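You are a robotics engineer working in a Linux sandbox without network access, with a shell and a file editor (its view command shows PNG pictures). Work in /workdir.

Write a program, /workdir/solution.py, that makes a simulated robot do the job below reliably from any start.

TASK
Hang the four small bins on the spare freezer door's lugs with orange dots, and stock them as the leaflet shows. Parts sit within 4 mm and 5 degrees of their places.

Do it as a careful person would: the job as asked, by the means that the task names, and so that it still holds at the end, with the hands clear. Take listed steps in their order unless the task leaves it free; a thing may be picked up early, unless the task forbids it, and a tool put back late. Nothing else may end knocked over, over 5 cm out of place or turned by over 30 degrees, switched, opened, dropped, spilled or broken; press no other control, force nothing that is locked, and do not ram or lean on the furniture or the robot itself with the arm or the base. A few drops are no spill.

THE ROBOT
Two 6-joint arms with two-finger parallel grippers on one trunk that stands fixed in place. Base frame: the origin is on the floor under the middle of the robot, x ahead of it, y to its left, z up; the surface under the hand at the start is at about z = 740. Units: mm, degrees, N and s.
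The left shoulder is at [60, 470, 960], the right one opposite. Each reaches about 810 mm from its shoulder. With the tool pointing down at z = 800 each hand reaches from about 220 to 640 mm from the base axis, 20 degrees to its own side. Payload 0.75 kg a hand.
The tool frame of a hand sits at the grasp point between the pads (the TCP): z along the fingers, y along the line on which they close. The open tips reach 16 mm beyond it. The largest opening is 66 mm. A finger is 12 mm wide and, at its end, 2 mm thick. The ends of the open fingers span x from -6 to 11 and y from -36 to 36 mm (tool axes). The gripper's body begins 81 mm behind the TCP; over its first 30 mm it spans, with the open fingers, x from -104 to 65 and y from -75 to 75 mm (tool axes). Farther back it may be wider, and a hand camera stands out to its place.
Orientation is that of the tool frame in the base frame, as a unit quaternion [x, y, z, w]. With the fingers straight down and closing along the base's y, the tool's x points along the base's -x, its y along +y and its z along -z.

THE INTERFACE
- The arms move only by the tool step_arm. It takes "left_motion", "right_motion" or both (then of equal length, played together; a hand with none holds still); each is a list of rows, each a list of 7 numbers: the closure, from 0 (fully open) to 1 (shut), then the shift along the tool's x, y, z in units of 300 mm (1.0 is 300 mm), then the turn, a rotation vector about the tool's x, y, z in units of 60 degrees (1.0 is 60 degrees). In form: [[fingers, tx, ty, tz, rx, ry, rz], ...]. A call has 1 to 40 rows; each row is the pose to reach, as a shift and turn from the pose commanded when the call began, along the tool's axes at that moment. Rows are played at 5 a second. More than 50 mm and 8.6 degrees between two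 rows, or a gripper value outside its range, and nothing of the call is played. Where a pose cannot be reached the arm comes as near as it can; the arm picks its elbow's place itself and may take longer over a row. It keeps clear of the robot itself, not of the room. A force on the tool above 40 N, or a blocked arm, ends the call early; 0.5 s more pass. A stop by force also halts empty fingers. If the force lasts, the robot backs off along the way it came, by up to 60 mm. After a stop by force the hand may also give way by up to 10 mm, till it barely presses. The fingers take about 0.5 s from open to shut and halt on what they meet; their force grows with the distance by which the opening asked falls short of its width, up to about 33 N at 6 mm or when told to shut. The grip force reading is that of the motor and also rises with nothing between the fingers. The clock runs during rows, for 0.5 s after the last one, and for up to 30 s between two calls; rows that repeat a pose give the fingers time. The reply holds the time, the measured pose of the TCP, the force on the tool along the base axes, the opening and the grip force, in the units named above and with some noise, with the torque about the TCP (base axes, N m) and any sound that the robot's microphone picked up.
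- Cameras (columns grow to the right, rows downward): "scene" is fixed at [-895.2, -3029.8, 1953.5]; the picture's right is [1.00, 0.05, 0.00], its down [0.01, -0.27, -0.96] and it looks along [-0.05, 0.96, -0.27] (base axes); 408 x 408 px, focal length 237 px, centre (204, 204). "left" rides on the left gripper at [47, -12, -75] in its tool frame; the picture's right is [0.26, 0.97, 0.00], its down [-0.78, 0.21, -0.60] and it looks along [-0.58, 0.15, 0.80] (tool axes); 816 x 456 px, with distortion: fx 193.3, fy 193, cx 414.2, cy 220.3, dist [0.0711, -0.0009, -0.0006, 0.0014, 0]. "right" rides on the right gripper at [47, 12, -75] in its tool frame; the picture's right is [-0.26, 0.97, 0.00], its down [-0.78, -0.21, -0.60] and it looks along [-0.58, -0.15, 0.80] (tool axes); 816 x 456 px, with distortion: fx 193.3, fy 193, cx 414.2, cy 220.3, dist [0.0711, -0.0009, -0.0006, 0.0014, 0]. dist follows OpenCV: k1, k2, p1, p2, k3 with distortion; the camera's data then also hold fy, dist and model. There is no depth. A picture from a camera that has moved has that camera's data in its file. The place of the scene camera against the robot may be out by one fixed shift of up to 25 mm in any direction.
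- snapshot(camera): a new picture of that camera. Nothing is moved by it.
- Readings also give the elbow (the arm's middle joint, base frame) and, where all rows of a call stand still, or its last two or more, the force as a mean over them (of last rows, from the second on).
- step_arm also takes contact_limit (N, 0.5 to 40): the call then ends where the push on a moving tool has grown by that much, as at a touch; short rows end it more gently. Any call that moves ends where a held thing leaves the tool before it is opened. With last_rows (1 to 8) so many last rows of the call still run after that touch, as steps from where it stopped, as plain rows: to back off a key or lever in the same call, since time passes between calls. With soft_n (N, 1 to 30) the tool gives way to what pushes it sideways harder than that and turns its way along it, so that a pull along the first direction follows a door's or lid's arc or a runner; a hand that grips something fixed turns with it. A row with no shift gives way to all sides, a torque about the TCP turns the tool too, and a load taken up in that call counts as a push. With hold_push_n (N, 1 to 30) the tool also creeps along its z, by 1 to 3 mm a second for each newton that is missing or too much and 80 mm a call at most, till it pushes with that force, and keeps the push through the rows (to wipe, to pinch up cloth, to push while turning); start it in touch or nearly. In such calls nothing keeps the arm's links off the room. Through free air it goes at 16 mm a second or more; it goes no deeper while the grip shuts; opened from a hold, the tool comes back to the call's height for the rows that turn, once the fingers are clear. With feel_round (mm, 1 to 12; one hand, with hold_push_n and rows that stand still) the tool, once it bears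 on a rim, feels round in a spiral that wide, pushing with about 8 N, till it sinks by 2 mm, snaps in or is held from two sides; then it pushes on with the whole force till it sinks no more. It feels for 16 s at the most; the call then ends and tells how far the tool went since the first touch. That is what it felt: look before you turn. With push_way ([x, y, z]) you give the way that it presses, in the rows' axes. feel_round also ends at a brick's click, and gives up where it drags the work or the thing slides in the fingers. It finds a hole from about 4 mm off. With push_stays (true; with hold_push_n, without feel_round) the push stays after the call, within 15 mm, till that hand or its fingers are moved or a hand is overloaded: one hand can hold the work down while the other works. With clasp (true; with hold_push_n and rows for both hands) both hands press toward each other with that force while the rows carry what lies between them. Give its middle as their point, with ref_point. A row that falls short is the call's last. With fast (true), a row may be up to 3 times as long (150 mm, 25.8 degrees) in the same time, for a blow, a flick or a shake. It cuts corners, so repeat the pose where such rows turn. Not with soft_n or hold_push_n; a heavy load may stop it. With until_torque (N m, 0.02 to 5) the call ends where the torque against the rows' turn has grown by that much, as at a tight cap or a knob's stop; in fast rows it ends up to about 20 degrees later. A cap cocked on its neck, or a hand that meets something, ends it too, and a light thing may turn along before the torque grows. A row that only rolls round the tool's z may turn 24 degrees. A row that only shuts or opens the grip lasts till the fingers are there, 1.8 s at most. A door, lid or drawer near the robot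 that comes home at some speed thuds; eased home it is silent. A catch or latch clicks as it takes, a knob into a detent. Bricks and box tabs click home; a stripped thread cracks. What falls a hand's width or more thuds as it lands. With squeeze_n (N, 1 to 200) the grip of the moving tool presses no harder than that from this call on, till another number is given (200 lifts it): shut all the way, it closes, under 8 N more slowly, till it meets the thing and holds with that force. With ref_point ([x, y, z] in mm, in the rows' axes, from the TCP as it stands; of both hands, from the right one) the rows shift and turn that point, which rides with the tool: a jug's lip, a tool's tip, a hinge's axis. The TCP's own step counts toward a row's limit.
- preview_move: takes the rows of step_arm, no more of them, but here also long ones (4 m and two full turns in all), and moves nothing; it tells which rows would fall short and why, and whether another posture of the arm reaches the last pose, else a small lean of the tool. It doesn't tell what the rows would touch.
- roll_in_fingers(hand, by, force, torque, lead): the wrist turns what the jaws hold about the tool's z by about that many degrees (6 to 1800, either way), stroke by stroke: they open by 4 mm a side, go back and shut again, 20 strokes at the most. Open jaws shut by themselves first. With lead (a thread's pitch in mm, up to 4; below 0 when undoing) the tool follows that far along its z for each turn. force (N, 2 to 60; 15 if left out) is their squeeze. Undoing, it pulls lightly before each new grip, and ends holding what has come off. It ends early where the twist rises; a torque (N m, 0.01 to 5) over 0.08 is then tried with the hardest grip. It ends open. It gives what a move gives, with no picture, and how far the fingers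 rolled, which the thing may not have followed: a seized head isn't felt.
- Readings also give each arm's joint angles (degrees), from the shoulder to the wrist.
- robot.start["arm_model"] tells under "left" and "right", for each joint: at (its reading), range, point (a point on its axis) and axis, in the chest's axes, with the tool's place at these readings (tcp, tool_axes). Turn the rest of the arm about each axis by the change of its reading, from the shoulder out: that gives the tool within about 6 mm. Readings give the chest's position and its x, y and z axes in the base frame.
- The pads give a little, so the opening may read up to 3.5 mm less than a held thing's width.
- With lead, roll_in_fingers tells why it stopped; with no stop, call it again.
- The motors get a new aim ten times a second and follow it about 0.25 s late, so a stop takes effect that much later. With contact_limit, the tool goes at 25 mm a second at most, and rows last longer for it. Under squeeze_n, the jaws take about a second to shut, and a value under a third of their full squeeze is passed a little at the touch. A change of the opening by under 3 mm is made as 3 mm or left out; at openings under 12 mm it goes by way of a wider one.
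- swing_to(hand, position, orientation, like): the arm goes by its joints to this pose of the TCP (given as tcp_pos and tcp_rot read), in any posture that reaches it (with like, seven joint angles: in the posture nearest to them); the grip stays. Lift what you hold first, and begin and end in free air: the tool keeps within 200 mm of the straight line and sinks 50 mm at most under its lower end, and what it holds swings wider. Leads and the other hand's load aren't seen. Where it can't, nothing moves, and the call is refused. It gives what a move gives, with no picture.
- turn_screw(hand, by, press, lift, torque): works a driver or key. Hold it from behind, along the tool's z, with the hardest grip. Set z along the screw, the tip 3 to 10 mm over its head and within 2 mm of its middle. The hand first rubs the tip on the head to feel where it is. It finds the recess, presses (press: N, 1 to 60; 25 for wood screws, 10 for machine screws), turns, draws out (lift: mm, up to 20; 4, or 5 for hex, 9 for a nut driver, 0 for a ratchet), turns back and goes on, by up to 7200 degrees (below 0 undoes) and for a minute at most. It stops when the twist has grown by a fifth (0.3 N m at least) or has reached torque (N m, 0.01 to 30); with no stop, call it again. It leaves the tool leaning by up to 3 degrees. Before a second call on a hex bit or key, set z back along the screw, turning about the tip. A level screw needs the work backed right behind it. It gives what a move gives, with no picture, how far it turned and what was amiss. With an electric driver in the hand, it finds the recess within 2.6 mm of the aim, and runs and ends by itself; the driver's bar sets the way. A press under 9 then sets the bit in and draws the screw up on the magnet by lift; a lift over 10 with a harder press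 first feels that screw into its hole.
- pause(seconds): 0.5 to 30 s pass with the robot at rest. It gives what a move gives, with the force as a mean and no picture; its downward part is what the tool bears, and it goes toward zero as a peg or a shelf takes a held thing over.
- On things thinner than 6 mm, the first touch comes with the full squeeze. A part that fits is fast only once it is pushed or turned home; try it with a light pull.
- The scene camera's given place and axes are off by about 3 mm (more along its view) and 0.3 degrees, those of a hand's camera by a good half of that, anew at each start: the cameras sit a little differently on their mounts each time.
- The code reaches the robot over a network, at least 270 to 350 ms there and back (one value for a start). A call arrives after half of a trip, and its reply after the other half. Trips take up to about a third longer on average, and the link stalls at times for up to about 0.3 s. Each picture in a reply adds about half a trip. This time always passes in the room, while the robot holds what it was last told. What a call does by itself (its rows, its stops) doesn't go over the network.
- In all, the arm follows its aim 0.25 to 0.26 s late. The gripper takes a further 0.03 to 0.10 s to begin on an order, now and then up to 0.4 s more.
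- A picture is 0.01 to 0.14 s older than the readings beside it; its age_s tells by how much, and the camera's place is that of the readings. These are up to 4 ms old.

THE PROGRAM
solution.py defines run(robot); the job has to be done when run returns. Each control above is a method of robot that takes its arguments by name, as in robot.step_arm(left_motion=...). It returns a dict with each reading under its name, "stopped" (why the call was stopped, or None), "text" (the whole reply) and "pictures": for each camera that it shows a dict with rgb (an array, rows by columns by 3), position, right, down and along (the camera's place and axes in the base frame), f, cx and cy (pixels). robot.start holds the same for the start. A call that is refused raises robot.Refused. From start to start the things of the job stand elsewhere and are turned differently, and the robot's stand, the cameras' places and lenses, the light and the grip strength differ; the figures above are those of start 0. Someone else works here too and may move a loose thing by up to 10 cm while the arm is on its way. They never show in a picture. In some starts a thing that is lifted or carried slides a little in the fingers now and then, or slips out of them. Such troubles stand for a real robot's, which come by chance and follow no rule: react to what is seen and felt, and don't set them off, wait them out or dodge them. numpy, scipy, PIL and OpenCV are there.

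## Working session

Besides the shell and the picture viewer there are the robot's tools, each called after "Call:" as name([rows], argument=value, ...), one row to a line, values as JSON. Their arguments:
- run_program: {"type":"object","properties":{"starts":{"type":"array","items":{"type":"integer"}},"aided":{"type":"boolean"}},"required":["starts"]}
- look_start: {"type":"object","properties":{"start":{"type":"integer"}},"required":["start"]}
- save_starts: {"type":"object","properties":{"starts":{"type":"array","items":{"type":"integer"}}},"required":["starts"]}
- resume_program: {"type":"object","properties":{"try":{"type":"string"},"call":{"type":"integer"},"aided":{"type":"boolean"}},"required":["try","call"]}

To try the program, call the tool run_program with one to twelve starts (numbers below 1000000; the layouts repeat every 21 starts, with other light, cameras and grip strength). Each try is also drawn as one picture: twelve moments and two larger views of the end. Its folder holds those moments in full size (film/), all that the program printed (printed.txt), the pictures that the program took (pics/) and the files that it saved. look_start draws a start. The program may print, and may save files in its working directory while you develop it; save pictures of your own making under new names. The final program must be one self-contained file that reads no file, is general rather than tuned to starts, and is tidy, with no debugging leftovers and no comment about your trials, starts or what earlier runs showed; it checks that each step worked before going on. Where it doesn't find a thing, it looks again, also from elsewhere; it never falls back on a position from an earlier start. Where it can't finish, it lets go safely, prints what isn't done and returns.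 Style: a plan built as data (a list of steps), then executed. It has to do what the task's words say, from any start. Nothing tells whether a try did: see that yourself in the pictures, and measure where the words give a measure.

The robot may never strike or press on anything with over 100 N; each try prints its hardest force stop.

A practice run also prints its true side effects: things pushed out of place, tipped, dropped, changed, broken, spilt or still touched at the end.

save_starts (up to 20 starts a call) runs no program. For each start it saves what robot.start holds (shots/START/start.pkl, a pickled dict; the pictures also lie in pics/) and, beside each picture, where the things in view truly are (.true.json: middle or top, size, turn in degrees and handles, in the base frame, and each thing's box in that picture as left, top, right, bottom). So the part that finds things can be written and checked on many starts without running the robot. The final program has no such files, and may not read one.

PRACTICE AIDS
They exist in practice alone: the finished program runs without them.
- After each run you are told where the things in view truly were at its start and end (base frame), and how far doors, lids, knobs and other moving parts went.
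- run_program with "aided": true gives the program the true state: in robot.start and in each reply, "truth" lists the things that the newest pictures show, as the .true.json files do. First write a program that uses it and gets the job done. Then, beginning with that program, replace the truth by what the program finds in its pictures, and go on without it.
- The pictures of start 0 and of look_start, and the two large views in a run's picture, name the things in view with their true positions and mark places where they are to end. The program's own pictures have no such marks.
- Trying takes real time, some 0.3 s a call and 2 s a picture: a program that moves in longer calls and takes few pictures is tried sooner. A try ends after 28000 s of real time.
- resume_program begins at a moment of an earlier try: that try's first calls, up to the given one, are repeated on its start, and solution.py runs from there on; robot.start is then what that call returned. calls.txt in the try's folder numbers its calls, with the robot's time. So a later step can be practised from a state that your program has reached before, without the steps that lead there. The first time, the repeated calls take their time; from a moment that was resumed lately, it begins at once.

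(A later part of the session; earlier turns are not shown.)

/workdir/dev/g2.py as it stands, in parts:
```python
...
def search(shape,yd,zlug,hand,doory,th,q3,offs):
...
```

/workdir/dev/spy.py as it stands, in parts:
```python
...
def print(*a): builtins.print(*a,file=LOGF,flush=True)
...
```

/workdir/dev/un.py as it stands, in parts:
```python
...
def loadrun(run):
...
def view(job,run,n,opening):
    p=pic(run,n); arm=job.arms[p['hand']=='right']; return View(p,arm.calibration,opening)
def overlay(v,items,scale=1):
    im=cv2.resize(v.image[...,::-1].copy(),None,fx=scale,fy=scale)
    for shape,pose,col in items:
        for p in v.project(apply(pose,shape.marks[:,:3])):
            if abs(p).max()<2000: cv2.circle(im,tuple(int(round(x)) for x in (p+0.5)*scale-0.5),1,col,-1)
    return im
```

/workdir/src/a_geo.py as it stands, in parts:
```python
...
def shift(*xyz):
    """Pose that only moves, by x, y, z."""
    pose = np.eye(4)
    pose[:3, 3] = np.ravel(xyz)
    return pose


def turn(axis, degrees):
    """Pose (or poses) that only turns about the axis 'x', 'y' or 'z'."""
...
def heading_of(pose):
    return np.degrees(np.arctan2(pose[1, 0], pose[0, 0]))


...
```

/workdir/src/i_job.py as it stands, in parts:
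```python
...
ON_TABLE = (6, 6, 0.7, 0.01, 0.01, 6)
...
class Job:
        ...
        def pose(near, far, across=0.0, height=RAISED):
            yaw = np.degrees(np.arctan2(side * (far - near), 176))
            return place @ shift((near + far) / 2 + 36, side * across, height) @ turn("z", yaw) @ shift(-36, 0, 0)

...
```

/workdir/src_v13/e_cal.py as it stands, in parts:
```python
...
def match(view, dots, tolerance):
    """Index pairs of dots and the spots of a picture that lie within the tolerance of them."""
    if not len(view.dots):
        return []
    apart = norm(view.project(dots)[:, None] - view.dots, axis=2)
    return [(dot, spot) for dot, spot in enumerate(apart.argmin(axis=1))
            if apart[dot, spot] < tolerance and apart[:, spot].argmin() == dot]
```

View /workdir/start0/pics/000_left.png

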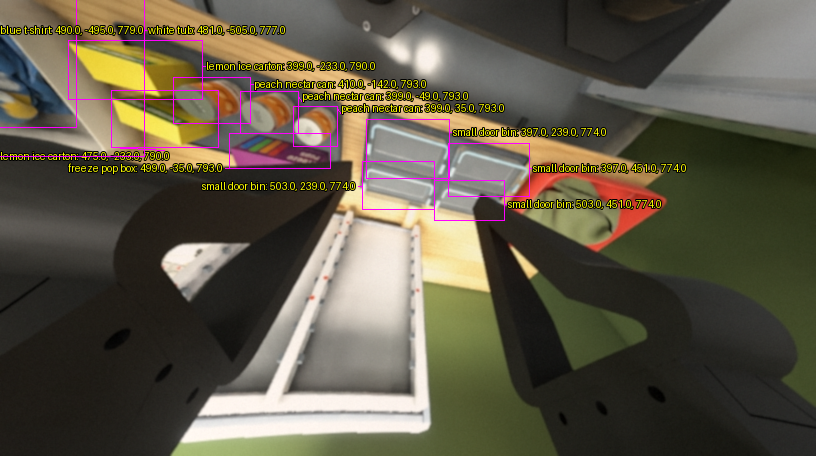

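```bash
cd /workdir/dev; python3 fin.py 047 049; cd ..; for f in runs/049_start3[2-7]/log.txt; do echo $f; awk '/^# hang the upper right/{p=1} /^# stand the box/{p=0} p' $f | grep -v "route\|TEXT" | tail -12 | cut -c1-150; done
```

```text
 21 [+0 -1.5] [+0 -0.5] (-0.4 -1.5 a1.6 r1.4) (+1.6 -2.5 a3.0 r3.5) (-0.4 -2.5 a2.5 r1.7) (-1.4 +0.5 a1.5 r1.1) (+0.6 -1.5 a1.6 r2.6) [+2 -1.5] [+0 -0.5] (+1.6 -2.5 a3.0 r3.5)
 22 [-0 -1.5] [-0 -1.5] (-1.4 -2.5 a2.9 r1.1) (-1.4 -0.5 a1.5 r1.1) (-0.4 -1.5 a1.6 r1.4) (-1.4 +1.5 a2.1 r3.0) (+7.6 +2.5 a8.0 r10.2) [-0 -2.5] [+0 +0.5] (-2.4 -2.5 a3.5 r0.6)
 23 [+2 +0.5] [+0 -0.5] (-0.4 -0.5 a0.6 r1.7) (+1.6 +0.5 a1.7 r3.4) (-0.4 +0.5 a0.6 r1.4) (-1.4 +1.5 a2.1 r2.0) (-0.4 +0.5 a0.6 r1.7) [+2 -0.5] [+0 -0.5] (+0.6 -1.5 a1.6 r2.6)
 24 [-0 -0.5] [-0 -0.5] (-0.4 +0.5 a0.6 r1.7) (-0.4 +1.5 a1.6 r2.4) (-0.4 -1.5 a1.6 r1.7) (-2.4 +1.5 a2.8 r2.1) (-4.4 +1.5 a4.6 r3.3) [+0 -2.5]   --     --  
 25 [+2 -1.5] [+0 -0.5] (+0.6 -1.5 a1.6 r2.4) (+1.6 -1.5 a2.2 r3.4) (+0.6 -0.5 a0.8 r2.6) (-2.4 +0.5 a2.5 r1.2) (+0.6 +3.5 a3.6 r4.7) [+2 +0.5] [+0 +1.5] (-1.4 -0.5 a1.5 r1.1)
 26 [-0 -1.5] [-0 -1.5] (-1.4 -0.5 a1.5 r1.1) (-2.4 +0.5 a2.5 r2.1) (-1.4 -1.5 a2.1 r0.4) (-0.4 -0.5 a0.6 r1.7) (-1.4 -2.5 a2.9 r1.1) [-0 -2.5] [+0 +0.5] (+0.6 -2.5 a2.6 r2.4)
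 27 [-0 -1.5] [-0 -1.5] (+0.6 -2.5 a2.6 r2.6) (+0.6 -0.5 a0.8 r2.6) (+0.6 -1.5 a1.6 r2.4) (-2.4 +0.5 a2.5 r2.1) (-1.4 -1.5 a2.1 r0.4) [-0 -2.5] [-0 -1.5] (-1.4 -1.5 a2.1 r1.1)
 28 [-0 -2.5] [-0 -0.5] (-1.4 -3.5 a3.8 r1.1) (+0.6 -1.5 a1.6 r2.6) (-1.4 -1.5 a2.1 r1.1) (-0.4 -0.5 a0.6 r1.4) (-0.4 +1.5 a1.6 r2.4) [-0 -2.5] [-0 +0.5] (-2.4 -0.5 a2.5 r2.1)
 29 [-0 -2.5] [-0 -1.5] (-2.4 -2.5 a3.5 r0.6) (-1.4 -1.5 a2.1 r1.1) (-2.4 -0.5 a2.5 r2.1) (-1.4 +1.5 a2.1 r3.0) (-0.4 +1.5 a1.6 r3.3) [-0 -0.5] [-0 -0.5] (+0.6 -0.5 a0.8 r2.4)
 30 [+0 +0.5] [+0 -0.5] (-1.4 -0.5 a1.5 r1.1) (-0.4 +0.5 a0.6 r1.4) (-3.4 +0.5 a3.4 r1.6) (-1.4 +1.5 a2.1 r2.0) (+0.6 +0.5 a0.8 r2.6) [+0 -1.5] [+0 -0.5] (-1.4 -0.5 a1.5 r1.1)
 31 [-0 -1.5] [-0 -1.5] (-2.4 -0.5 a2.5 r1.2) (-0.4 -1.5 a1.6 r1.4) (-0.4 -1.5 a1.6 r1.4) (-1.4 -1.5 a2.1 r0.4) (-1.4 +0.5 a1.5 r2.0) [-0 -1.5] [+0 -1.5] (+0.6 -2.5 a2.6 r2.6)
 38 [-0 -2.5] [-0 -1.5] (-2.4 -3.5 a4.2 r1.2) (-1.4 -2.5 a2.9 r0.4) (-0.4 -0.5 a0.6 r2.4) (-1.4 +0.5 a1.5 r2.0) (-2.4 +1.5 a2.8 r3.1) [-0 -2.5] [-0 -0.5] (-2.4 -0.5 a2.5 r2.1)
 32 [+2 -0.5] [+0 -0.5] (+1.6 -0.5 a1.7 r3.4) (+1.6 -0.5 a1.7 r3.4) (+2.6 +0.5 a2.6 r4.5) (+0.6 +0.5 a0.8 r2.6) (-0.4 -1.5 a1.6 r1.7) [+2 +0.5] [+0 +0.5] (+0.6 -2.5 a2.6 r3.8)
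 33 [-0 +0.5] [-0 -1.5] (-1.4 +0.5 a1.5 r0.4) (-0.4 -0.5 a0.6 r1.7) (-3.4 +0.5 a3.4 r1.6) (+0.6 +0.5 a0.8 r3.1) (-1.4 +2.5 a2.9 r4.0) [-0 -2.5] [-0 +0.5] (-0.4 -2.5 a2.5 r1.4)
 34 [-0 -0.5] [-0 -1.5] (-1.4 -1.5 a2.1 r1.1) (+0.6 -1.5 a1.6 r2.6) (-2.4 -0.5 a2.5 r0.6) (-1.4 +1.5 a2.1 r3.0) (+1.6 -0.5 a1.7 r3.5) [-0 -1.5] [+0 -1.5] (-0.4 -1.5 a1.6 r1.4)
 35 [-0 -2.5] [-0 -1.5] (-1.4 -2.5 a2.9 r0.4) (-0.4 -2.5 a2.5 r1.4) (-2.4 +0.5 a2.5 r3.1) (-0.4 +0.5 a0.6 r2.4) (+1.6 +0.5 a1.7 r3.9) [-0 -0.5] [-0 -0.5] (-1.4 -0.5 a1.5 r0.4)
 36 [-0 +0.5] [-0 -0.5] (+0.6 -0.5 a0.8 r2.6) (-3.4 +1.5 a3.7 r1.9) (-2.4 -0.5 a2.5 r1.2) (-1.4 +0.5 a1.5 r1.1) (+0.6 +0.5 a0.8 r2.6) [-0 -1.5] [-0 -0.5] (-1.4 +0.5 a1.5 r2.0)
 37 [-0 +0.5] [-0 -1.5] (+0.6 +1.5 a1.6 r2.6) (-0.4 -0.5 a0.6 r1.7) (-2.4 +1.5 a2.8 r1.2) (-0.4 +0.5 a0.6 r2.4) (-1.4 -0.5 a1.5 r1.1) [-0 -1.5] [+0 -0.5] (-1.4 -1.5 a2.1 r0.4)
 39 [-0 -1.5] [-0 -1.5] (-0.4 -0.5 a0.6 r1.7) (-1.4 -0.5 a1.5 r1.1) (-0.4 -0.5 a0.6 r1.7) (-0.4 -0.5 a0.6 r1.7) (+0.6 +0.5 a0.8 r3.1) [-0 -1.5] [+0 +0.5] (-1.4 -2.5 a2.9 r1.1)
 40 [-0 -1.5] [-0 -1.5] (-1.4 -0.5 a1.5 r1.1) (-0.4 -0.5 a0.6 r1.7) (+0.6 -2.5 a2.6 r2.6) (-0.4 -0.5 a0.6 r1.7) (-0.4 -0.5 a0.6 r1.7) [-0 -2.5] [-0 -0.5] (-0.4 -1.5 a1.6 r1.7)
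 43 [+0 +0.5] [+0 -1.5] (+0.6 +0.5 a0.8 r2.4) (-0.4 -0.5 a0.6 r1.7) (-2.4 +1.5 a2.8 r1.2) (-1.4 +0.5 a1.5 r2.0) (-0.4 +1.5 a1.6 r3.3) [+0 -1.5] [+0 -0.5] (+0.6 -0.5 a0.8 r2.6)
 45 [-0 +0.5] [-0 -1.5] (-0.4 +0.5 a0.6 r1.4) (-0.4 -0.5 a0.6 r1.7) (-0.4 +1.5 a1.6 r1.7) (+0.6 -0.5 a0.8 r2.6) (+0.6 -0.5 a0.8 r2.6) [-0 -2.5] [+0 -0.5] (+2.6 -1.5 a3.0 r4.5)
 46 [+0 -1.5] [+0 -0.5] (-0.4 -2.5 a2.5 r1.7) (-0.4 -2.5 a2.5 r1.7) (+0.6 +0.5 a0.8 r3.1) (-1.4 -0.5 a1.5 r0.4) (-1.4 -2.5 a2.9 r2.0) [+0 -1.5] [+0 -0.5] (-0.4 +0.5 a0.6 r2.4)
 47 [-0 -1.5] [-0 -0.5] (-1.4 -1.5 a2.1 r0.4) (-1.4 -0.5 a1.5 r1.1) (-2.4 -0.5 a2.5 r1.2) (-0.4 +0.5 a0.6 r1.7) (-0.4 -1.5 a1.6 r1.7) [-0 -0.5] [-0 -0.5] (+0.6 +0.5 a0.8 r2.6)
runs/049_start32/log.txt
 458 pick true[399. 448. 799.] yaw0 tilt1/4 err[-0.1 -0.2 -1.4] dyaw0.5 tilt2.4 e0.65 c0.55 n55 op2.3 d2.1
 461 carry true[469. 239. 805.] yaw19 tilt2/3 err[-0.8 -0.6 -0.8] dyaw2.1 tilt5.2 e0.62 c0.76 n58 op2.3 d4.9
 463 carry true[468. 240. 807.] yaw19 tilt7/15 err[-1.1 -0.6 -1.3] dyaw1.5 tilt0.9 e0.56 c0.76 n59 op2.3 d0.7
 471 check true[469. 239. 774.] yaw17 tilt0/0 err[-0.3 -0.4 -0.5] dyaw0.5 tilt0.0 e0.77 c0.70 n109 op18.4 d2.5
  move left v-13.1 from[469. 239.] hd18 tcp[-11.  87.  65.] z[ 0.9  0.  -0.5] x[-0.5  0.  -0.9]
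 477 pick true[469. 239. 774.] yaw17 tilt0/0 err[ 0.5 -0.  -0.7] dyaw-0.2 tilt0.0 e0.75 c0.77 n194 op24.4 d0.9
 483 pick true[469. 240. 774.] yaw17 tilt0/0 err[ 0.6 -1.2 -0.6] dyaw0.8 tilt0.1 e0.77 c0.13 n52 op2.3 d1.0
 485 pick true[468. 241. 796.] yaw17 tilt1/5 err[ 0.8 -0.4 -0.5] dyaw0.5 tilt1.8 e0.76 c0.17 n52 op2.3 d1.2
 488 carry true[ 575.    9. 1066.] yaw-1 tilt2/3 err[ 2.  -0.5  0.1] dyaw1.0 tilt0.2 e0.74 c0.17 n54 op2.3 d0.9
 494 hang true[ 621.    8. 1068.] yaw-1 tilt1/2 err[2.5 0.3 0.4] dyaw0.9 tilt0.4 e0.71 c0.22 n54 op2.3 d0.3
   settle 3 tries miss 0.7 [-0.5 -0.5  1.2] bias [ 0.  -0.1 -0.3  0.1  0.   0.1]
 504 check true[ 627.    8. 1047.] yaw0 tilt2/3 err[ 1.5  1.5 -0.6] dyaw0.1 tilt2.1 e0.82 c0.72 n121 op12.2 d2.1
runs/049_start33/log.txt
 658 pick true[502. 439. 800.] yaw0 tilt1/4 err[ 0.1 -0.5 -1.5] dyaw0.6 tilt1.6 e0.61 c0.62 n55 op2.3 d1.0
 661 carry true[462. 251. 807.] yaw19 tilt1/3 err[-1.3 -0.3 -2.5] dyaw1.3 tilt0.5 e0.68 c0.68 n57 op2.3 d1.0
 668 check true[464. 252. 774.] yaw19 tilt0/0 err[-0.1 -0.4 -0.1] dyaw0.0 tilt0.0 e0.87 c0.80 n113 op18.5 d1.8
  move left v-12.2 from[464. 252.] hd19 tcp[-11.  87.  65.] z[ 0.9  0.  -0.5] x[-0.5  0.  -0.9]
 674 pick true[464. 252. 774.] yaw19 tilt0/0 err[-0.3 -0.4 -0.6] dyaw-0.2 tilt0.0 e0.75 c0.72 n185 op24.4 d0.5
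 678 pick true[464. 252. 774.] yaw19 tilt0/0 err[-0.3 -0.4 -0.7] dyaw-0.5 tilt0.1 e0.75 c-0.01 n50 op2.3 d0.3
 680 pick true[463. 253. 796.] yaw19 tilt2/6 err[ 1.   0.4 -0.1] dyaw-0.2 tilt2.0 e0.79 c0.13 n52 op2.3 d1.3
 683 carry true[ 577.    7. 1066.] yaw0 tilt1/3 err[1.7 0.2 0.8] dyaw-0.5 tilt1.3 e0.79 c0.19 n50 op2.3 d1.3
   settle 4 tries miss 0.8 [0.2 0.1 0.8] bias [ 0.1 -0.3  0.4 -0.3 -0.4  0.6]
 692 hang true[ 622.    9. 1069.] yaw0 tilt2/4 err[ 1.4 -0.1  0.7] dyaw0.4 tilt0.3 e0.79 c0.20 n51 op2.3 d0.5
   settle 5 tries miss 0.6 [-0.6  0.3  1.2] bias [-0.  -0.4  0.8 -0.2 -0.5  0.7]
 704 check true[ 627.    9. 1047.] yaw0 tilt2/3 err[ 0.1  0.2 -0.6] dyaw0.6 tilt2.0 e0.79 c0.75 n126 op12.3 d2.0
runs/049_start34/log.txt
  move left v-8.8 from[620.   9.] hd4 tcp[-11.  87.  64.] z[ 0.8  0.  -0.5] x[-0.5  0.  -0.8]
 567 pick true[ 627.    8. 1053.] yaw0 tilt3/5 err[-0.2  0.7 -0.6] dyaw0.6 tilt3.7 e0.67 c0.66 n202 op12.4 d8.2
To hang the upper right bin: the bin has moved.
  move left v-19.0 from[629.   9.] hd1 tcp[-11.  87.  64.] z[ 0.8  0.  -0.5] x[-0.5  0.  -0.8]
 572 pick true[ 627.    8. 1053.] yaw0 tilt3/5 err[-0.7  1.1 -0.7] dyaw0.2 tilt3.4 e0.57 c0.62 n196 op12.4 d0.7
   settle 3 tries miss 1.0 [0.4 0.3 1.2] bias [-0.   0.3 -0.6  0.3  0.2 -0.4]
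 578 pick true[ 627.    9. 1053.] yaw0 tilt3/5 err[-0.6 -0.2 -0.7] dyaw-0.4 tilt3.4 e0.72 c0.33 n51 op2.4 d0.6
 580 pick true[ 626.    9. 1064.] yaw0 tilt3/8 err[-0.1  0.3 -0.4] dyaw-0.5 tilt3.1 e0.75 c0.23 n52 op2.4 d0.7
   settle 6 tries miss 1.6 [-0.3  0.6  3.3] bias [-0.   0.2 -0.7  0.3 -0.1 -0. ]
 591 hang true[ 622.    9. 1072.] yaw1 tilt0/2 err[-0.5 -0.2 -0.8] dyaw-1.0 tilt0.4 e0.73 c0.30 n52 op2.4 d0.2
   settle 6 tries miss 1.6 [0.9 0.7 1.3] bias [-0.   0.3 -0.6  0.3  0.2 -0.1]
 604 check true[ 628.    7. 1047.] yaw0 tilt1/1 err[-3.7  2.3 -0.2] dyaw1.2 tilt0.3 e0.69 c0.70 n122 op12.4 d3.4
runs/049_start35/log.txt
 456 pick true[397. 450. 774.] yaw0 tilt0/0 err[-0.5  1.9 -0.4] dyaw0.1 tilt0.1 e0.75 c0.66 n55 op2.6 d0.4
 458 pick true[397. 450. 796.] yaw0 tilt1/5 err[-0.4  1.2 -0.3] dyaw-0.5 tilt1.7 e0.70 c0.53 n57 op2.6 d1.5
 461 carry true[467. 238. 806.] yaw20 tilt1/3 err[-0.3  1.6 -0.2] dyaw0.2 tilt2.6 e0.57 c0.64 n58 op2.6 d2.7
 467 check true[469. 235. 774.] yaw20 tilt0/0 err[-0.8  1.2  0.4] dyaw-0.2 tilt0.0 e0.75 c0.61 n114 op18.2 d2.7
  move left v-11.7 from[468. 236.] hd20 tcp[-11.  87.  64.] z[ 0.8  0.  -0.5] x[-0.5  0.  -0.8]
 473 pick true[469. 235. 774.] yaw20 tilt0/0 err[-0.6  0.7 -0.4] dyaw-0.2 tilt0.0 e0.80 c0.76 n206 op24.3 d0.9
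 476 pick true[469. 235. 774.] yaw20 tilt0/0 err[-0.7  1.  -0.2] dyaw0.3 tilt0.1 e0.72 c0.13 n52 op2.6 d0.5
 478 pick true[469. 235. 797.] yaw20 tilt1/3 err[0.3 1.8 0.4] dyaw0.0 tilt1.9 e0.71 c0.13 n52 op2.6 d1.4
 481 carry true[ 576.    9. 1067.] yaw0 tilt1/3 err[1.8 0.4 1.5] dyaw-0.1 tilt0.2 e0.73 c0.18 n54 op2.6 d0.6
 486 hang true[ 621.    9. 1069.] yaw0 tilt1/2 err[1.6 0.4 0.7] dyaw0.3 tilt0.3 e0.74 c0.19 n54 op2.6 d0.5
   settle 4 tries miss 1.0 [ 1.2 -0.3 -0.3] bias [ 0.  -0.  -0.   0.2 -0.1 -0. ]
 497 check true[ 627.    8. 1047.] yaw0 tilt2/3 err[-1.1  0.8 -0. ] dyaw1.0 tilt1.8 e0.76 c0.78 n137 op12.5 d1.9
runs/049_start36/log.txt
   settle 3 tries miss 1.0 [-0.5  0.8  0.2] bias [-0.1 -0.1  0.1  0.   0.2 -0.1]
 520 pick true[449. 329. 774.] yaw20 tilt0/0 err[0.4 0.2 0.4] dyaw-0.3 tilt0.1 e0.84 c0.28 n61 op2.2 d0.9
 522 pick true[448. 330. 798.] yaw20 tilt1/3 err[ 0.3 -1.   0.5] dyaw0.2 tilt1.4 e0.84 c0.39 n65 op2.2 d1.0
 525 carry true[468. 264. 805.] yaw20 tilt1/4 err[-0.6 -1.2 -0.1] dyaw0.5 tilt1.0 e0.83 c0.38 n64 op2.2 d0.8
 531 check true[469. 262. 774.] yaw20 tilt0/0 err[-0.1 -0.7 -0.4] dyaw-0.3 tilt0.0 e0.84 c0.43 n144 op18.2 d2.1
  move left v-12.0 from[469. 261.] hd20 tcp[-11.  87.  64.] z[ 0.8  0.  -0.5] x[-0.5  0.  -0.8]
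 537 pick true[469. 262. 774.] yaw20 tilt0/0 err[-0.4  0.3 -0.5] dyaw-0.0 tilt0.0 e0.75 c0.68 n210 op24.2 d1.0
 540 pick true[469. 263. 774.] yaw20 tilt0/0 err[-0.7 -0.7 -0.6] dyaw0.4 tilt0.1 e0.71 c0.22 n54 op2.2 d0.4
 542 pick true[468. 263. 798.] yaw20 tilt1/3 err[0.3 0.1 0. ] dyaw0.4 tilt1.7 e0.79 c0.27 n54 op2.2 d1.8
 545 carry true[ 575.   10. 1070.] yaw-1 tilt1/1 err[ 1.2 -0.4  0.5] dyaw0.8 tilt0.6 e0.80 c0.25 n54 op2.2 d0.5
 550 hang true[ 622.    9. 1068.] yaw-1 tilt2/2 err[1.  0.2 0. ] dyaw1.1 tilt0.1 e0.78 c0.28 n54 op2.2 d0.4
 558 check true[ 627.    8. 1047.] yaw0 tilt2/3 err[-1.2  0.7 -0.3] dyaw1.1 tilt1.7 e0.81 c0.63 n125 op12.2 d1.8
runs/049_start37/log.txt
 464 pick true[391. 443. 774.] yaw1 tilt0/0 err[ 0.6  0.  -0.1] dyaw-0.3 tilt0.0 e0.75 c0.91 n333 op24.3 d0.4
 468 pick true[391. 443. 774.] yaw0 tilt0/0 err[ 1.  -0.3 -0.4] dyaw-0.0 tilt0.2 e0.85 c0.88 n110 op2.1 d0.7
 470 pick true[391. 443. 798.] yaw1 tilt0/1 err[ 1.3  0.7 -0.6] dyaw-0.7 tilt0.6 e0.85 c0.89 n112 op2.4 d1.2
 473 carry true[473. 253. 805.] yaw20 tilt0/0 err[-0.7 -0.  -0.1] dyaw-0.4 tilt0.2 e0.90 c0.86 n112 op2.4 d0.4
 479 check true[475. 255. 774.] yaw21 tilt0/0 err[-0.1  0.2 -0.2] dyaw-0.2 tilt0.0 e0.79 c0.81 n162 op18.3 d1.0
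  move left v-12.1 from[475. 255.] hd21 tcp[-11.  87.  64.] z[ 0.8  0.  -0.5] x[-0.5  0.  -0.8]
 484 pick true[475. 255. 774.] yaw21 tilt0/0 err[ 0.5  0.2 -0.4] dyaw-0.4 tilt0.0 e0.74 c0.81 n188 op24.3 d0.7
 488 pick true[475. 256. 774.] yaw21 tilt0/0 err[ 0.3 -0.6 -0.7] dyaw-0.0 tilt0.1 e0.80 c0.09 n48 op2.1 d0.5
 490 pick true[475. 257. 795.] yaw21 tilt1/4 err[ 0.1 -0.  -0.4] dyaw-0.1 tilt1.4 e0.79 c0.14 n48 op2.4 d0.4
 493 carry true[ 578.    9. 1063.] yaw0 tilt1/3 err[0.8 0.1 0.5] dyaw-0.0 tilt1.2 e0.83 c0.18 n48 op2.4 d1.3
 499 hang true[ 621.    9. 1072.] yaw0 tilt1/2 err[0.7 0.2 0.5] dyaw-0.0 tilt0.3 e0.80 c0.18 n48 op2.4 d0.2
 506 check true[ 628.    8. 1047.] yaw0 tilt1/1 err[-1.6  0.4 -0.2] dyaw1.2 tilt0.6 e0.76 c0.81 n126 op12.3 d1.4
```

```bash
cd /workdir/dev; sed -n 498,513p ../runs/050_start49/calls.txt | tr '\n' ';'; cat > u2.py <<'E'
from un import *
run='050_start49'; job=loadrun(run)
ims=[]; p0=shift(475.8,246.5,743.7)@turn('z',18.7)
for n,op in (561,18.3),(565,24),(567,24),(577,2.3):
    v=view(job,run,n,op)
    for d in -8,0,8,16:
        f=Fit(BIN,p0@shift(d,0,0),[v],ON_TABLE); print(n,d,f.pose[:3,3],round(heading_of(f.pose),1),f'e{f.edges:.2f} n{f.seen:.0f}','tool in bin',(inv(f.pose)@v.tool)[:3,3],v.joints)
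        if d==0: ims.append(overlay(v,[(BIN,f.pose,(0,0,255))]))
cv2.imwrite('../pics/m.png',np.vstack([np.hstack(ims[i:i+2]) for i in (0,2)]))
E
python3 u2.py
```

```text
498 1238.8 s snapshot;499 1242.0 s step_arm;500 1243.9 s step_arm;501 1245.8 s step_arm;502 1248.8 s step_arm;503 1250.7 s step_arm;504 1252.7 s step_arm;505 1256.4 s step_arm;506 1256.7 s snapshot;507 1258.5 s step_arm;508 1267.4 s step_arm;509 1269.9 s step_arm;510 1270.2 s snapshot;511 1272.6 s step_arm;512 1273.0 s snapshot;513 1275.2 s step_arm;561 -8 [475.  246.8 743.6] 18.7 e0.77 n116 tool in bin [-23.9 -85.9 109.4] [  40.1   35.2   78.8  -10.4   59.2 -109.7]
561 0 [475.  246.8 743.6] 18.7 e0.78 n116 tool in bin [-23.9 -85.9 109.4] [  40.1   35.2   78.8  -10.4   59.2 -109.7]
561 8 [475.1 246.8 743.6] 18.8 e0.80 n116 tool in bin [-24.  -85.8 109.4] [  40.1   35.2   78.8  -10.4   59.2 -109.7]
561 16 [475.1 246.8 743.6] 18.8 e0.80 n116 tool in bin [-24.1 -85.8 109.4] [  40.1   35.2   78.8  -10.4   59.2 -109.7]
565 -8 [475.4 246.4 744.3] 19.1 e0.75 n86 tool in bin [-53.5  86.8 135.2] [ 49.3  10.7 137.9 -86.2  50.1 146.6]
565 0 [475.4 246.4 744.3] 19.1 e0.74 n86 tool in bin [-53.6  86.9 135.2] [ 49.3  10.7 137.9 -86.2  50.1 146.6]
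565 8 [475.5 246.4 744.2] 19.1 e0.74 n86 tool in bin [-53.6  86.9 135.3] [ 49.3  10.7 137.9 -86.2  50.1 146.6]
565 16 [475.8 246.5 744.1] 19.3 e0.70 n86 tool in bin [-53.7  87.  135.4] [ 49.3  10.7 137.9 -86.2  50.1 146.6]
567 -8 [474.8 245.9 744. ] 18.5 e0.71 n132 tool in bin [-53.   85.   91.8] [ 49.3  20.  137.9 -94.   50.5 159. ]
567 0 [474.9 245.9 744. ] 18.5 e0.73 n132 tool in bin [-53.1  84.9  91.9] [ 49.3  20.  137.9 -94.   50.5 159. ]
567 8 [475.  245.9 743.9] 18.5 e0.74 n132 tool in bin [-53.2  84.9  91.9] [ 49.3  20.  137.9 -94.   50.5 159. ]
567 16 [475.1 246.1 743.9] 18.5 e0.72 n133 tool in bin [-53.4  84.9  91.9] [ 49.3  20.  137.9 -94.   50.5 159. ]
577 -8 [487.2 246.9 743.7] 15.8 e0.76 n59 tool in bin [-23.7  87.6  68.9] [  41.4   27.1  133.  -103.3   49.2  163.5]
577 0 [487.8 247.4 743.6] 15.9 e0.71 n62 tool in bin [-24.2  87.4  69. ] [  41.4   27.1  133.  -103.3   49.2  163.5]
577 8 [487.6 251.6 743.4] 16.1 e0.69 n68 tool in bin [-24.9  83.3  69.1] [  41.4   27.1  133.  -103.3   49.2  163.5]
577 16 [486.5 256.1 743.4] 16.2 e0.65 n76 tool in bin [-25.   78.7  69.1] [  41.4   27.1  133.  -103.3   49.2  163.5]
```

View /workdir/pics/m.png

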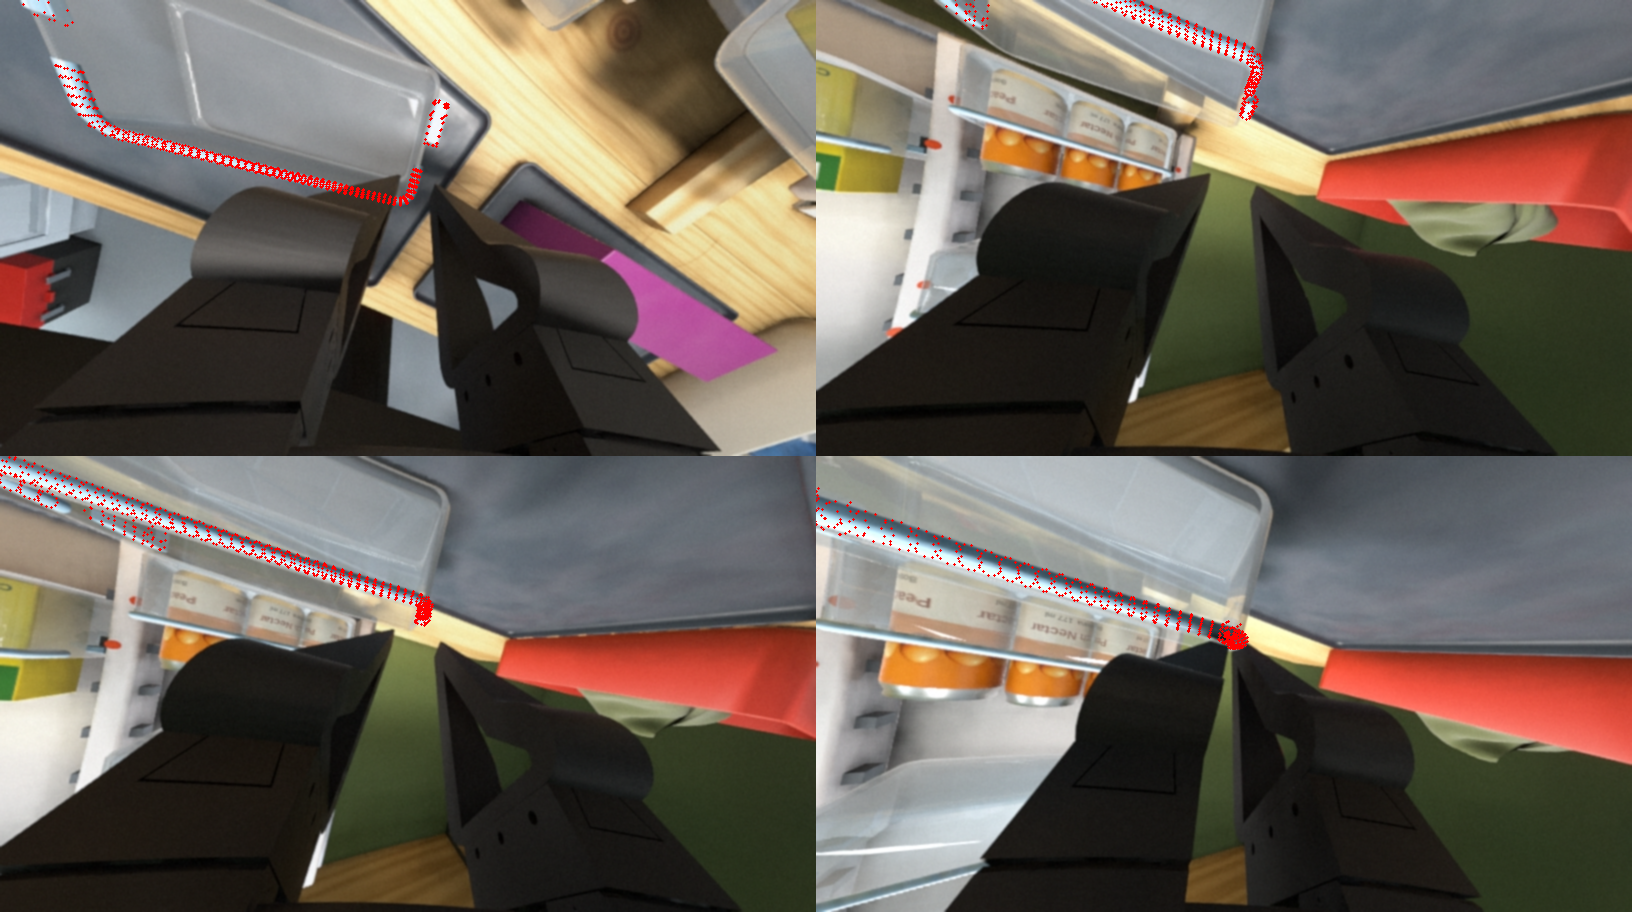

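```bash
cd /workdir/dev; cat > st1.py <<'E'
import glob,re,numpy as np,collections
np.set_printoptions(suppress=True,precision=1,linewidth=200)
pat=re.compile(r'^ (\d+) (\S+) true\[([^\]]*)\] yaw(\S+) tilt(\S+) err\[([^\]]*)\] dyaw(\S+) tilt(\S+) (?:e(\S+) c(\S+) n(\d+)|FAILED) op(\S+)(?: d(\S+))?')
R=[]
for f in sorted(glob.glob('../runs/04[679]_start*/log.txt')):
    s=int(f.split('start')[1].split('/')[0]); dy=50 if s%21==10 else 0; step=move=None
    for l in open(f):
        if l.startswith('# '): step=l[2:].split(' t')[0] if 0 else re.sub(r' t\d+ call\d+','',l[2:].strip())
        if l.startswith('  move'): move=l.split()
        m=pat.match(l)
        if m: R.append(dict(run=f[8:19].strip('/'),step=step,hand=move[1],n=int(m[1]),tag=m[2],true=np.fromstring(m[3],sep=' ')-[0,dy,0],yaw=float(m[4]),err=np.fromstring(m[6],sep=' '),e=float(m[9] or 0),op=float(m[12]),d=float(m[13] or 99),side=np.sign(float(re.search(r'tcp\[\s*\S+\s+(\S+)',' '.join(move))[1]))))
if __name__=='__main__':
    d=np.array([r['d'] for r in R if r['tag']=='hang']); print('hang d',np.sort(d)[-14:])
    for r in R:
        if r['tag']=='hang' and r['d']>2.2: print(r)
    g=[r for r in R if r['tag']=='pick' and r['op']<8]; d=[]
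    for a,b in zip(R,R[1:]):
        if b['tag']=='pick' and b['op']<8 and a['op']>8: d.append((b['d'],b['run'],b['n'],b['true']-a['true']))
    print(len(d)); [print(x) for x in sorted(d,key=lambda x:x[0])[-10:]]
    for tag in 'hang','check':
        G=collections.defaultdict(list)
        for r in R:
            if r['tag']==tag and r['step'].startswith('hang') and r['true'][0]>610 and r['true'][2]>810 and r['op']<20: G[r['step'],r['hand'],r['side']].append(np.r_[r['true'][1],r['err']])
        for k,v in sorted(G.items()): print(tag,k,len(v),np.mean(v,0),np.std(v,0))
E
python3 st1.py
```

```text
hang d [1.9 2.1 2.3 2.6 2.7 2.8 3.1 3.6 3.8 4.1 4.6 4.8 5.4 5.9]
{'run': '046_start10', 'step': 'hang the lower left bin', 'hand': 'left', 'n': 94, 'tag': 'hang', 'true': array([624., 222., 843.]), 'yaw': 0.0, 'err': array([ 0.9, -0.6,  2.2]), 'e': 0.87, 'op': 2.2, 'd': 2.8, 'side': np.float64(-1.0)}
{'run': '046_start10', 'step': 'hang the upper left bin', 'hand': 'left', 'n': 628, 'tag': 'hang', 'true': array([ 621.,  221., 1020.]), 'yaw': 0.0, 'err': array([0.9, 0.2, 2.7]), 'e': 0.78, 'op': 2.2, 'd': 3.6, 'side': np.float64(-1.0)}
{'run': '046_start13', 'step': 'hang the lower left bin', 'hand': 'left', 'n': 101, 'tag': 'hang', 'true': array([623., 222., 844.]), 'yaw': 0.0, 'err': array([1.7, 0.3, 1.7]), 'e': 0.75, 'op': 2.6, 'd': 4.1, 'side': np.float64(-1.0)}
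{'run': '046_start18', 'step': 'hang the upper right bin', 'hand': 'left', 'n': 561, 'tag': 'hang', 'true': array([ 614.,   11., 1059.]), 'yaw': -6.0, 'err': array([ 4.6, -0.2, -2.2]), 'e': 0.68, 'op': 3.1, 'd': 5.9, 'side': np.float64(1.0)}
{'run': '046_start2', 'step': 'hang the lower right bin', 'hand': 'left', 'n': 106, 'tag': 'hang', 'true': array([619.,   8., 882.]), 'yaw': -1.0, 'err': array([0.1, 0.9, 2.4]), 'e': 0.71, 'op': 2.3, 'd': 5.4, 'side': np.float64(1.0)}
{'run': '047_start23', 'step': 'hang the upper left bin', 'hand': 'left', 'n': 589, 'tag': 'hang', 'true': array([ 621.,  224., 1019.]), 'yaw': 0.0, 'err': array([-0.1,  0.7,  1.1]), 'e': 0.76, 'op': 2.2, 'd': 3.1, 'side': np.float64(1.0)}
{'run': '047_start24', 'step': 'hang the lower left bin', 'hand': 'left', 'n': 74, 'tag': 'hang', 'true': array([624., 222., 845.]), 'yaw': 0.0, 'err': array([ 1.2, -0.7,  2.2]), 'e': 0.64, 'op': 2.2, 'd': 4.8, 'side': np.float64(-1.0)}
{'run': '047_start25', 'step': 'hang the lower left bin', 'hand': 'left', 'n': 73, 'tag': 'hang', 'true': array([622., 221., 842.]), 'yaw': 0.0, 'err': array([0.9, 1.3, 2.5]), 'e': 0.67, 'op': 2.2, 'd': 2.3, 'side': np.float64(-1.0)}
{'run': '047_start25', 'step': 'hang the upper right bin', 'hand': 'left', 'n': 602, 'tag': 'hang', 'true': array([ 613.,   11., 1061.]), 'yaw': -6.0, 'err': array([ 8. , -0. ,  5.1]), 'e': 0.81, 'op': 2.7, 'd': 4.6, 'side': np.float64(1.0)}
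{'run': '049_start36', 'step': 'hang the upper left bin', 'hand': 'left', 'n': 454, 'tag': 'hang', 'true': array([ 624.,  222., 1019.]), 'yaw': 0.0, 'err': array([ 0.2, -0.7,  2.8]), 'e': 0.8, 'op': 2.2, 'd': 2.7, 'side': np.float64(-1.0)}
{'run': '049_start43', 'step': 'hang the upper left bin', 'hand': 'left', 'n': 495, 'tag': 'hang', 'true': array([ 623.,  221., 1022.]), 'yaw': 0.0, 'err': array([-0.2,  0.3,  2.8]), 'e': 0.74, 'op': 2.3, 'd': 2.6, 'side': np.float64(-1.0)}
{'run': '049_start47', 'step': 'hang the lower right bin', 'hand': 'left', 'n': 108, 'tag': 'hang', 'true': array([619.,   8., 883.]), 'yaw': -1.0, 'err': array([-0. ,  1.1,  1.7]), 'e': 0.79, 'op': 2.2, 'd': 3.8, 'side': np.float64(1.0)}
186
(1.5, '049_start32', 456, array([ 1., -2.,  0.]))
(1.5, '049_start33', 616, array([ 0., -2.,  0.]))
(1.5, '049_start35', 65, array([0., 0., 0.]))
(1.5, '049_start40', 451, array([-1.,  1.,  0.]))
(1.7, '046_start6', 460, array([0., 1., 0.]))
(1.7, '047_start38', 629, array([0., 0., 0.]))
(1.8, '047_start30', 91, array([ 1., -1.,  0.]))
(1.8, '049_start43', 84, array([ 0., -2.,  0.]))
(1.9, '049_start47', 569, array([-1.,  1.,  0.]))
(2.0, '046_start10', 559, array([-1., -1.,  0.]))
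hang ('hang the lower left bin', 'left', np.float64(-1.0)) 30 [222.6  -0.    0.5  -0.1] [0.9 0.7 0.9 1.2]
hang ('hang the lower right bin', 'left', np.float64(1.0)) 30 [ 8.3 -0.3  0.7  0.3] [0.8 0.5 0.8 0.7]
hang ('hang the upper left bin', 'left', np.float64(-1.0)) 10 [222.1  -0.3   0.6   1.5] [1.  0.6 0.6 1.3]
hang ('hang the upper left bin', 'left', np.float64(1.0)) 20 [222.4  -0.    1.    0.4] [1.  0.5 0.7 0.5]
hang ('hang the upper right bin', 'left', np.float64(1.0)) 29 [ 8.8  1.5  0.4 -0.1] [0.9 1.6 0.7 1.6]
hang ('hang the upper right bin', 'right', np.float64(-1.0)) 2 [10.   1.5 -0.4 -0.5] [0.  0.7 0.1 1.1]
check ('hang the lower left bin', 'left', np.float64(-1.0)) 30 [222.3  -0.2  -0.1  -0.4] [0.9 0.4 0.7 0.4]
check ('hang the lower right bin', 'left', np.float64(1.0)) 30 [ 7.2  0.4  0.5 -1.1] [0.4 0.4 0.7 0.6]
check ('hang the upper left bin', 'left', np.float64(-1.0)) 10 [222.    0.1  -0.4  -0.4] [0.4 0.3 0.4 0.6]
check ('hang the upper left bin', 'left', np.float64(1.0)) 20 [221.7   0.3   0.2  -1.4] [0.8 0.4 0.7 0.5]
check ('hang the upper right bin', 'left', np.float64(1.0)) 29 [ 8.3 -1.3  1.  -0.3] [1.3 2.1 0.9 0.4]
check ('hang the upper right bin', 'right', np.float64(-1.0)) 2 [ 8.5 -1.8 -0.2 -0.6] [0.5 2.5 0.  0.3]
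```

```bash
cd /workdir; awk '$1>=535 && $1<=600 || /^  move|^To|settle/' runs/046_start18/log.txt | awk '/^ 5[3-9][0-9] /{p=1} p' | head -40 | cut -c1-160; echo; awk '/^ 5[7-9][0-9] /{p=1} p' runs/047_start25/log.txt | head -40 | cut -c1-160
```

```text
 546 pick true[408. -77. 774.] yaw0 tilt0/0 err[-0.5 -0.2 -0.2] dyaw0.4 tilt0.0 e0.77 c0.85 n211 op23.9 d1.3
 551 pick true[408. -76. 774.] yaw1 tilt0/0 err[-0.9 -0.5 -0.1] dyaw0.1 tilt0.0 e0.78 c0.15 n50 op2.2 d0.9
 553 pick true[409. -77. 801.] yaw1 tilt1/4 err[ 0.1 -0.7  0.6] dyaw0.2 tilt1.9 e0.80 c0.18 n52 op2.2 d1.9
 556 carry true[ 578.    9. 1066.] yaw0 tilt2/5 err[0.9 0.3 0.5] dyaw0.2 tilt0.6 e0.75 c0.25 n54 op2.2 d1.0
 561 hang true[ 614.   11. 1059.] yaw-6 tilt3/6 err[ 4.6 -0.2 -2.2] dyaw4.8 tilt3.8 e0.68 c0.09 n48 op3.1 d5.9
   settle 6 tries miss 1.0 [0.9 0.5 0.9] bias [ 0.1  0.2 -0.1  0.2 -0.4  0.6]
 574 check true[ 617.   12. 1044.] yaw-7 tilt3/9 err[ 1.8  0.6 -0.7] dyaw-0.7 tilt3.2 e0.74 c0.60 n83 op12.3 d9.9
  move right v-12.5 from[620.  13.] hd-8 tcp[-11. -87.  65.] z[ 0.9  0.  -0.5] x[-0.5  0.  -0.9]
 580 pick true[ 617.   12. 1044.] yaw-7 tilt3/9 err[-0.2 -0.7 -0.4] dyaw-0.3 tilt3.0 e0.79 c0.65 n206 op12.0 d2.4
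 585 pick true[ 617.   12. 1044.] yaw-7 tilt3/10 err[ 1.1 -0.8 -1. ] dyaw0.2 tilt3.2 e0.57 c0.09 n51 op2.2 d1.5
 587 pick true[ 616.   12. 1058.] yaw-7 tilt2/5 err[ 1.  -0.4 -2. ] dyaw0.3 tilt1.0 e0.68 c0.03 n51 op2.2 d1.6
 594 hang true[ 622.   10. 1062.] yaw0 tilt1/3 err[ 0.8 -0.3 -1.6] dyaw-0.0 tilt0.6 e0.74 c0.03 n51 op2.2 d0.6
   settle 6 tries miss 2.0 [-0.4  0.7 -6.1] bias [ 0.1  0.5 -0.6  0.3  0.2 -0.1]
  move left v1.3 from[495. -53.] hd3 tcp[ -3.  -1. 101.] z[ 0.2 -0.5 -0.9] x[ 0.1  0.9 -0.5]
   settle 0 tries miss 1.9 [-0.7 -1.3 -4.4] bias [-0.  -0.1  0.3  0.1 -0.2  0.1]
   settle 3 tries miss 0.5 [-0.3 -0.   0.6] bias [-0.   0.  -0.1  0.1  0.  -0.2]
   settle 6 tries miss 0.9 [-0.1  0.1 -0.4] bias [ 0.  -0.3  0.2 -0.3 -0.  -0.2]

 571 carry true[468. 239. 809.] yaw18 tilt6/16 err[-1.  -0.2 -2.7] dyaw2.7 tilt2.2 e0.76 c0.66 n55 op2.2 d2.0
 580 check true[472. 238. 774.] yaw17 tilt0/0 err[-0.3 -0.3 -1.1] dyaw0.3 tilt0.0 e0.69 c0.55 n106 op18.3 d4.7
  move left v-11.0 from[472. 238.] hd17 tcp[-11.  87.  64.] z[ 0.8  0.  -0.5] x[-0.5  0.  -0.8]
 586 pick true[472. 238. 774.] yaw17 tilt0/0 err[ 0.1  0.  -0.7] dyaw0.1 tilt0.0 e0.77 c0.77 n193 op24.4 d0.7
 590 pick true[472. 238. 774.] yaw17 tilt0/0 err[-0.3  0.4 -0.7] dyaw0.6 tilt0.1 e0.77 c0.27 n46 op2.2 d0.6
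 592 pick true[472. 239. 797.] yaw17 tilt1/3 err[-1.8  0.3 -1.3] dyaw0.6 tilt1.4 e0.75 c0.31 n48 op2.2 d0.9
 595 carry true[ 579.    8. 1060.] yaw0 tilt1/1 err[0.8 0.6 2.9] dyaw0.2 tilt3.6 e0.76 c0.61 n50 op2.2 d4.1
 597 carry true[ 577.    9. 1065.] yaw0 tilt4/6 err[0.3 0.5 1. ] dyaw0.2 tilt1.7 e0.78 c0.54 n50 op2.2 d1.8
   WATCH 602 bin [ 613.   11. 1061.] -96.0 9 14
 602 hang true[ 613.   11. 1061.] yaw-6 tilt9/17 err[ 8.  -0.   5.1] dyaw4.2 tilt2.8 e0.81 c0.68 n40 op2.7 d4.6
   settle 6 tries miss 4.1 [3.9 0.4 6.8] bias [ 0.1 -0.4  0.9  0.1 -0.9  0.6]
   WATCH 615 bin [ 617.   13. 1042.] -97.0 6 12
 615 check true[ 617.   13. 1042.] yaw-7 tilt6/20 err[0.8 0.3 0.8] dyaw-1.8 tilt5.4 e0.55 c0.51 n76 op12.3 d11.1
  move right v-9.6 from[620.  15.] hd-9 tcp[-11. -87.  65.] z[ 0.9  0.  -0.5] x[-0.5  0.  -0.9]
 621 pick true[ 617.   13. 1042.] yaw-7 tilt6/20 err[ 1.2 -1.   0.4] dyaw-1.9 tilt6.4 e0.68 c0.66 n186 op12.0 d1.4
   settle 0 tries miss 1.7 [-0.3  1.5  2.3] bias [-0.   0.1 -0.1  0.1  0.1 -0.2]
 625 pick true[ 617.   13. 1042.] yaw-7 tilt6/20 err[ 2.4 -1.   0.5] dyaw-2.4 tilt6.6 e0.70 c0.19 n51 op2.4 d1.2
 627 pick true[ 616.   12. 1058.] yaw-7 tilt3/11 err[ 2.8 -0.8  1.5] dyaw-2.1 tilt5.0 e0.73 c0.27 n51 op2.4 d1.7
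 632 hang true[ 620.   10. 1064.] yaw1 tilt3/5 err[ 2.1 -0.5  0.7] dyaw-0.8 tilt0.4 e0.72 c0.29 n51 op2.4 d1.3
 639 check true[ 627.    9. 1047.] yaw0 tilt2/3 err[ 0.7 -0.3 -0.9] dyaw0.0 tilt2.2 e0.79 c0.71 n125 op12.5 d2.2
# stand the box in the upper left bin t1525 call639
  move left v1.8 from[499. -35.] hd2 tcp[-2.  5. 98.] z[ 0.2 -0.4 -0.9] x[-0.1 -0.9  0.4]
 643 pick true[499. -35. 793.] yaw2 tilt0/0 err[ 0.2  0.3 -0.3] dyaw0.0 tilt0.0 e0.95 c0.86 n98 op65.9 d0.3
 645 pick true[499. -35. 793.] yaw2 tilt0/0 err[ 0.1  0.5 -0.6] dyaw0.1 tilt0.1 e0.88 c0.83 n83 op65.9 d0.4
 649 pick true[504. -35. 815.] yaw2 tilt6/5 err[-0.4  1.7 -1.3] dyaw0.3 tilt5.8 e0.94 c0.81 n75 op44.2 d5.8
 652 carry true[ 563.  221. 1101.] yaw0 tilt22/10 err[ 0.6  1.9 -1.2] dyaw-0.3 tilt22.1 e0.86 c0.76 n75 op44.2 d0.2
 659 set_down true[ 614.  221. 1040.] yaw0 tilt15/10 err[ 1.   0.7 -1.1] dyaw0.3 tilt15.5 e0.86 c0.71 n75 op44.2 d0.3
   settle 6 tries miss 2.8 [-0.7 -2.8 -0.7] bias [-0.6 -0.3  0.8 -0.2 -0.5 -0.3]
 669 set_down true[ 614.  219. 1034.] yaw0 tilt16/9 err[ 0.6  0.9 -1.1] dyaw-0.3 tilt15.8 e0.87 c0.66 n76 op44.0 d1.6
   settle 6 tries miss 3.0 [-1.6 -1.  -3. ] bias [-0.9 -0.7  0.4 -0.2 -0.9 -0.4]
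 677 set_down true[ 616.  221. 1035.] yaw0 tilt18/12 err[ 0.3  1.1 -1.3] dyaw-0.1 tilt18.4 e0.88 c0.79 n76 op43.3 d3.6
   settle 6 tries miss 3.4 [3.5 0.7 3. ] bias [-0.8 -0.4  0.7 -0.3 -0.9 -0.3]
 687 set_down true[ 620.  228. 1032.] yaw1 tilt20/10 err[ 0.6  1.1 -1. ] dyaw-0.7 tilt20.8 e0.87 c0.79 n76 op43.3 d0.5
   settle 4 tries miss 0.9 [ 0.2  0.4 -1. ] bias [-0.4 -0.7  0.8 -0.1 -0.7 -0.5]
 693 set_down true[ 616.  222. 1038.] yaw0 tilt20/11 err[ 0.6  1.4 -1. ] dyaw-0.5 tilt20.6 e0.87 c0.81 n76 op43.3 d0.2
   settle 6 tries miss 1.3 [-0.6  2.1  1.1] bias [-0.3 -0.5  0.8 -0.1 -0.5 -0.3]
 703 set_down true[ 616.  220. 1031.] yaw0 tilt19/12 err[ 0.4  1.4 -0.5] dyaw-0.3 tilt19.9 e0.86 c0.75 n76 op43.3 d0.7
    down true[ 616.  220. 1031.] yaw0 tilt19/11 err[ 0.4  1.4 -0.5] dyaw-0.3 tilt19.9 j3 48
    open true[ 622.  221. 1028.] yaw0 tilt13/8 err[-5.2  0.3  1.5] dyaw-0.2 tilt20.0 j3 48
 708 check true[ 635.  221. 1025.] yaw0 tilt2/2 err[-0.1  0.3  0.4] dyaw-0.0 tilt1.7 e0.85 c0.87 n74 op65.2 d3.3
```

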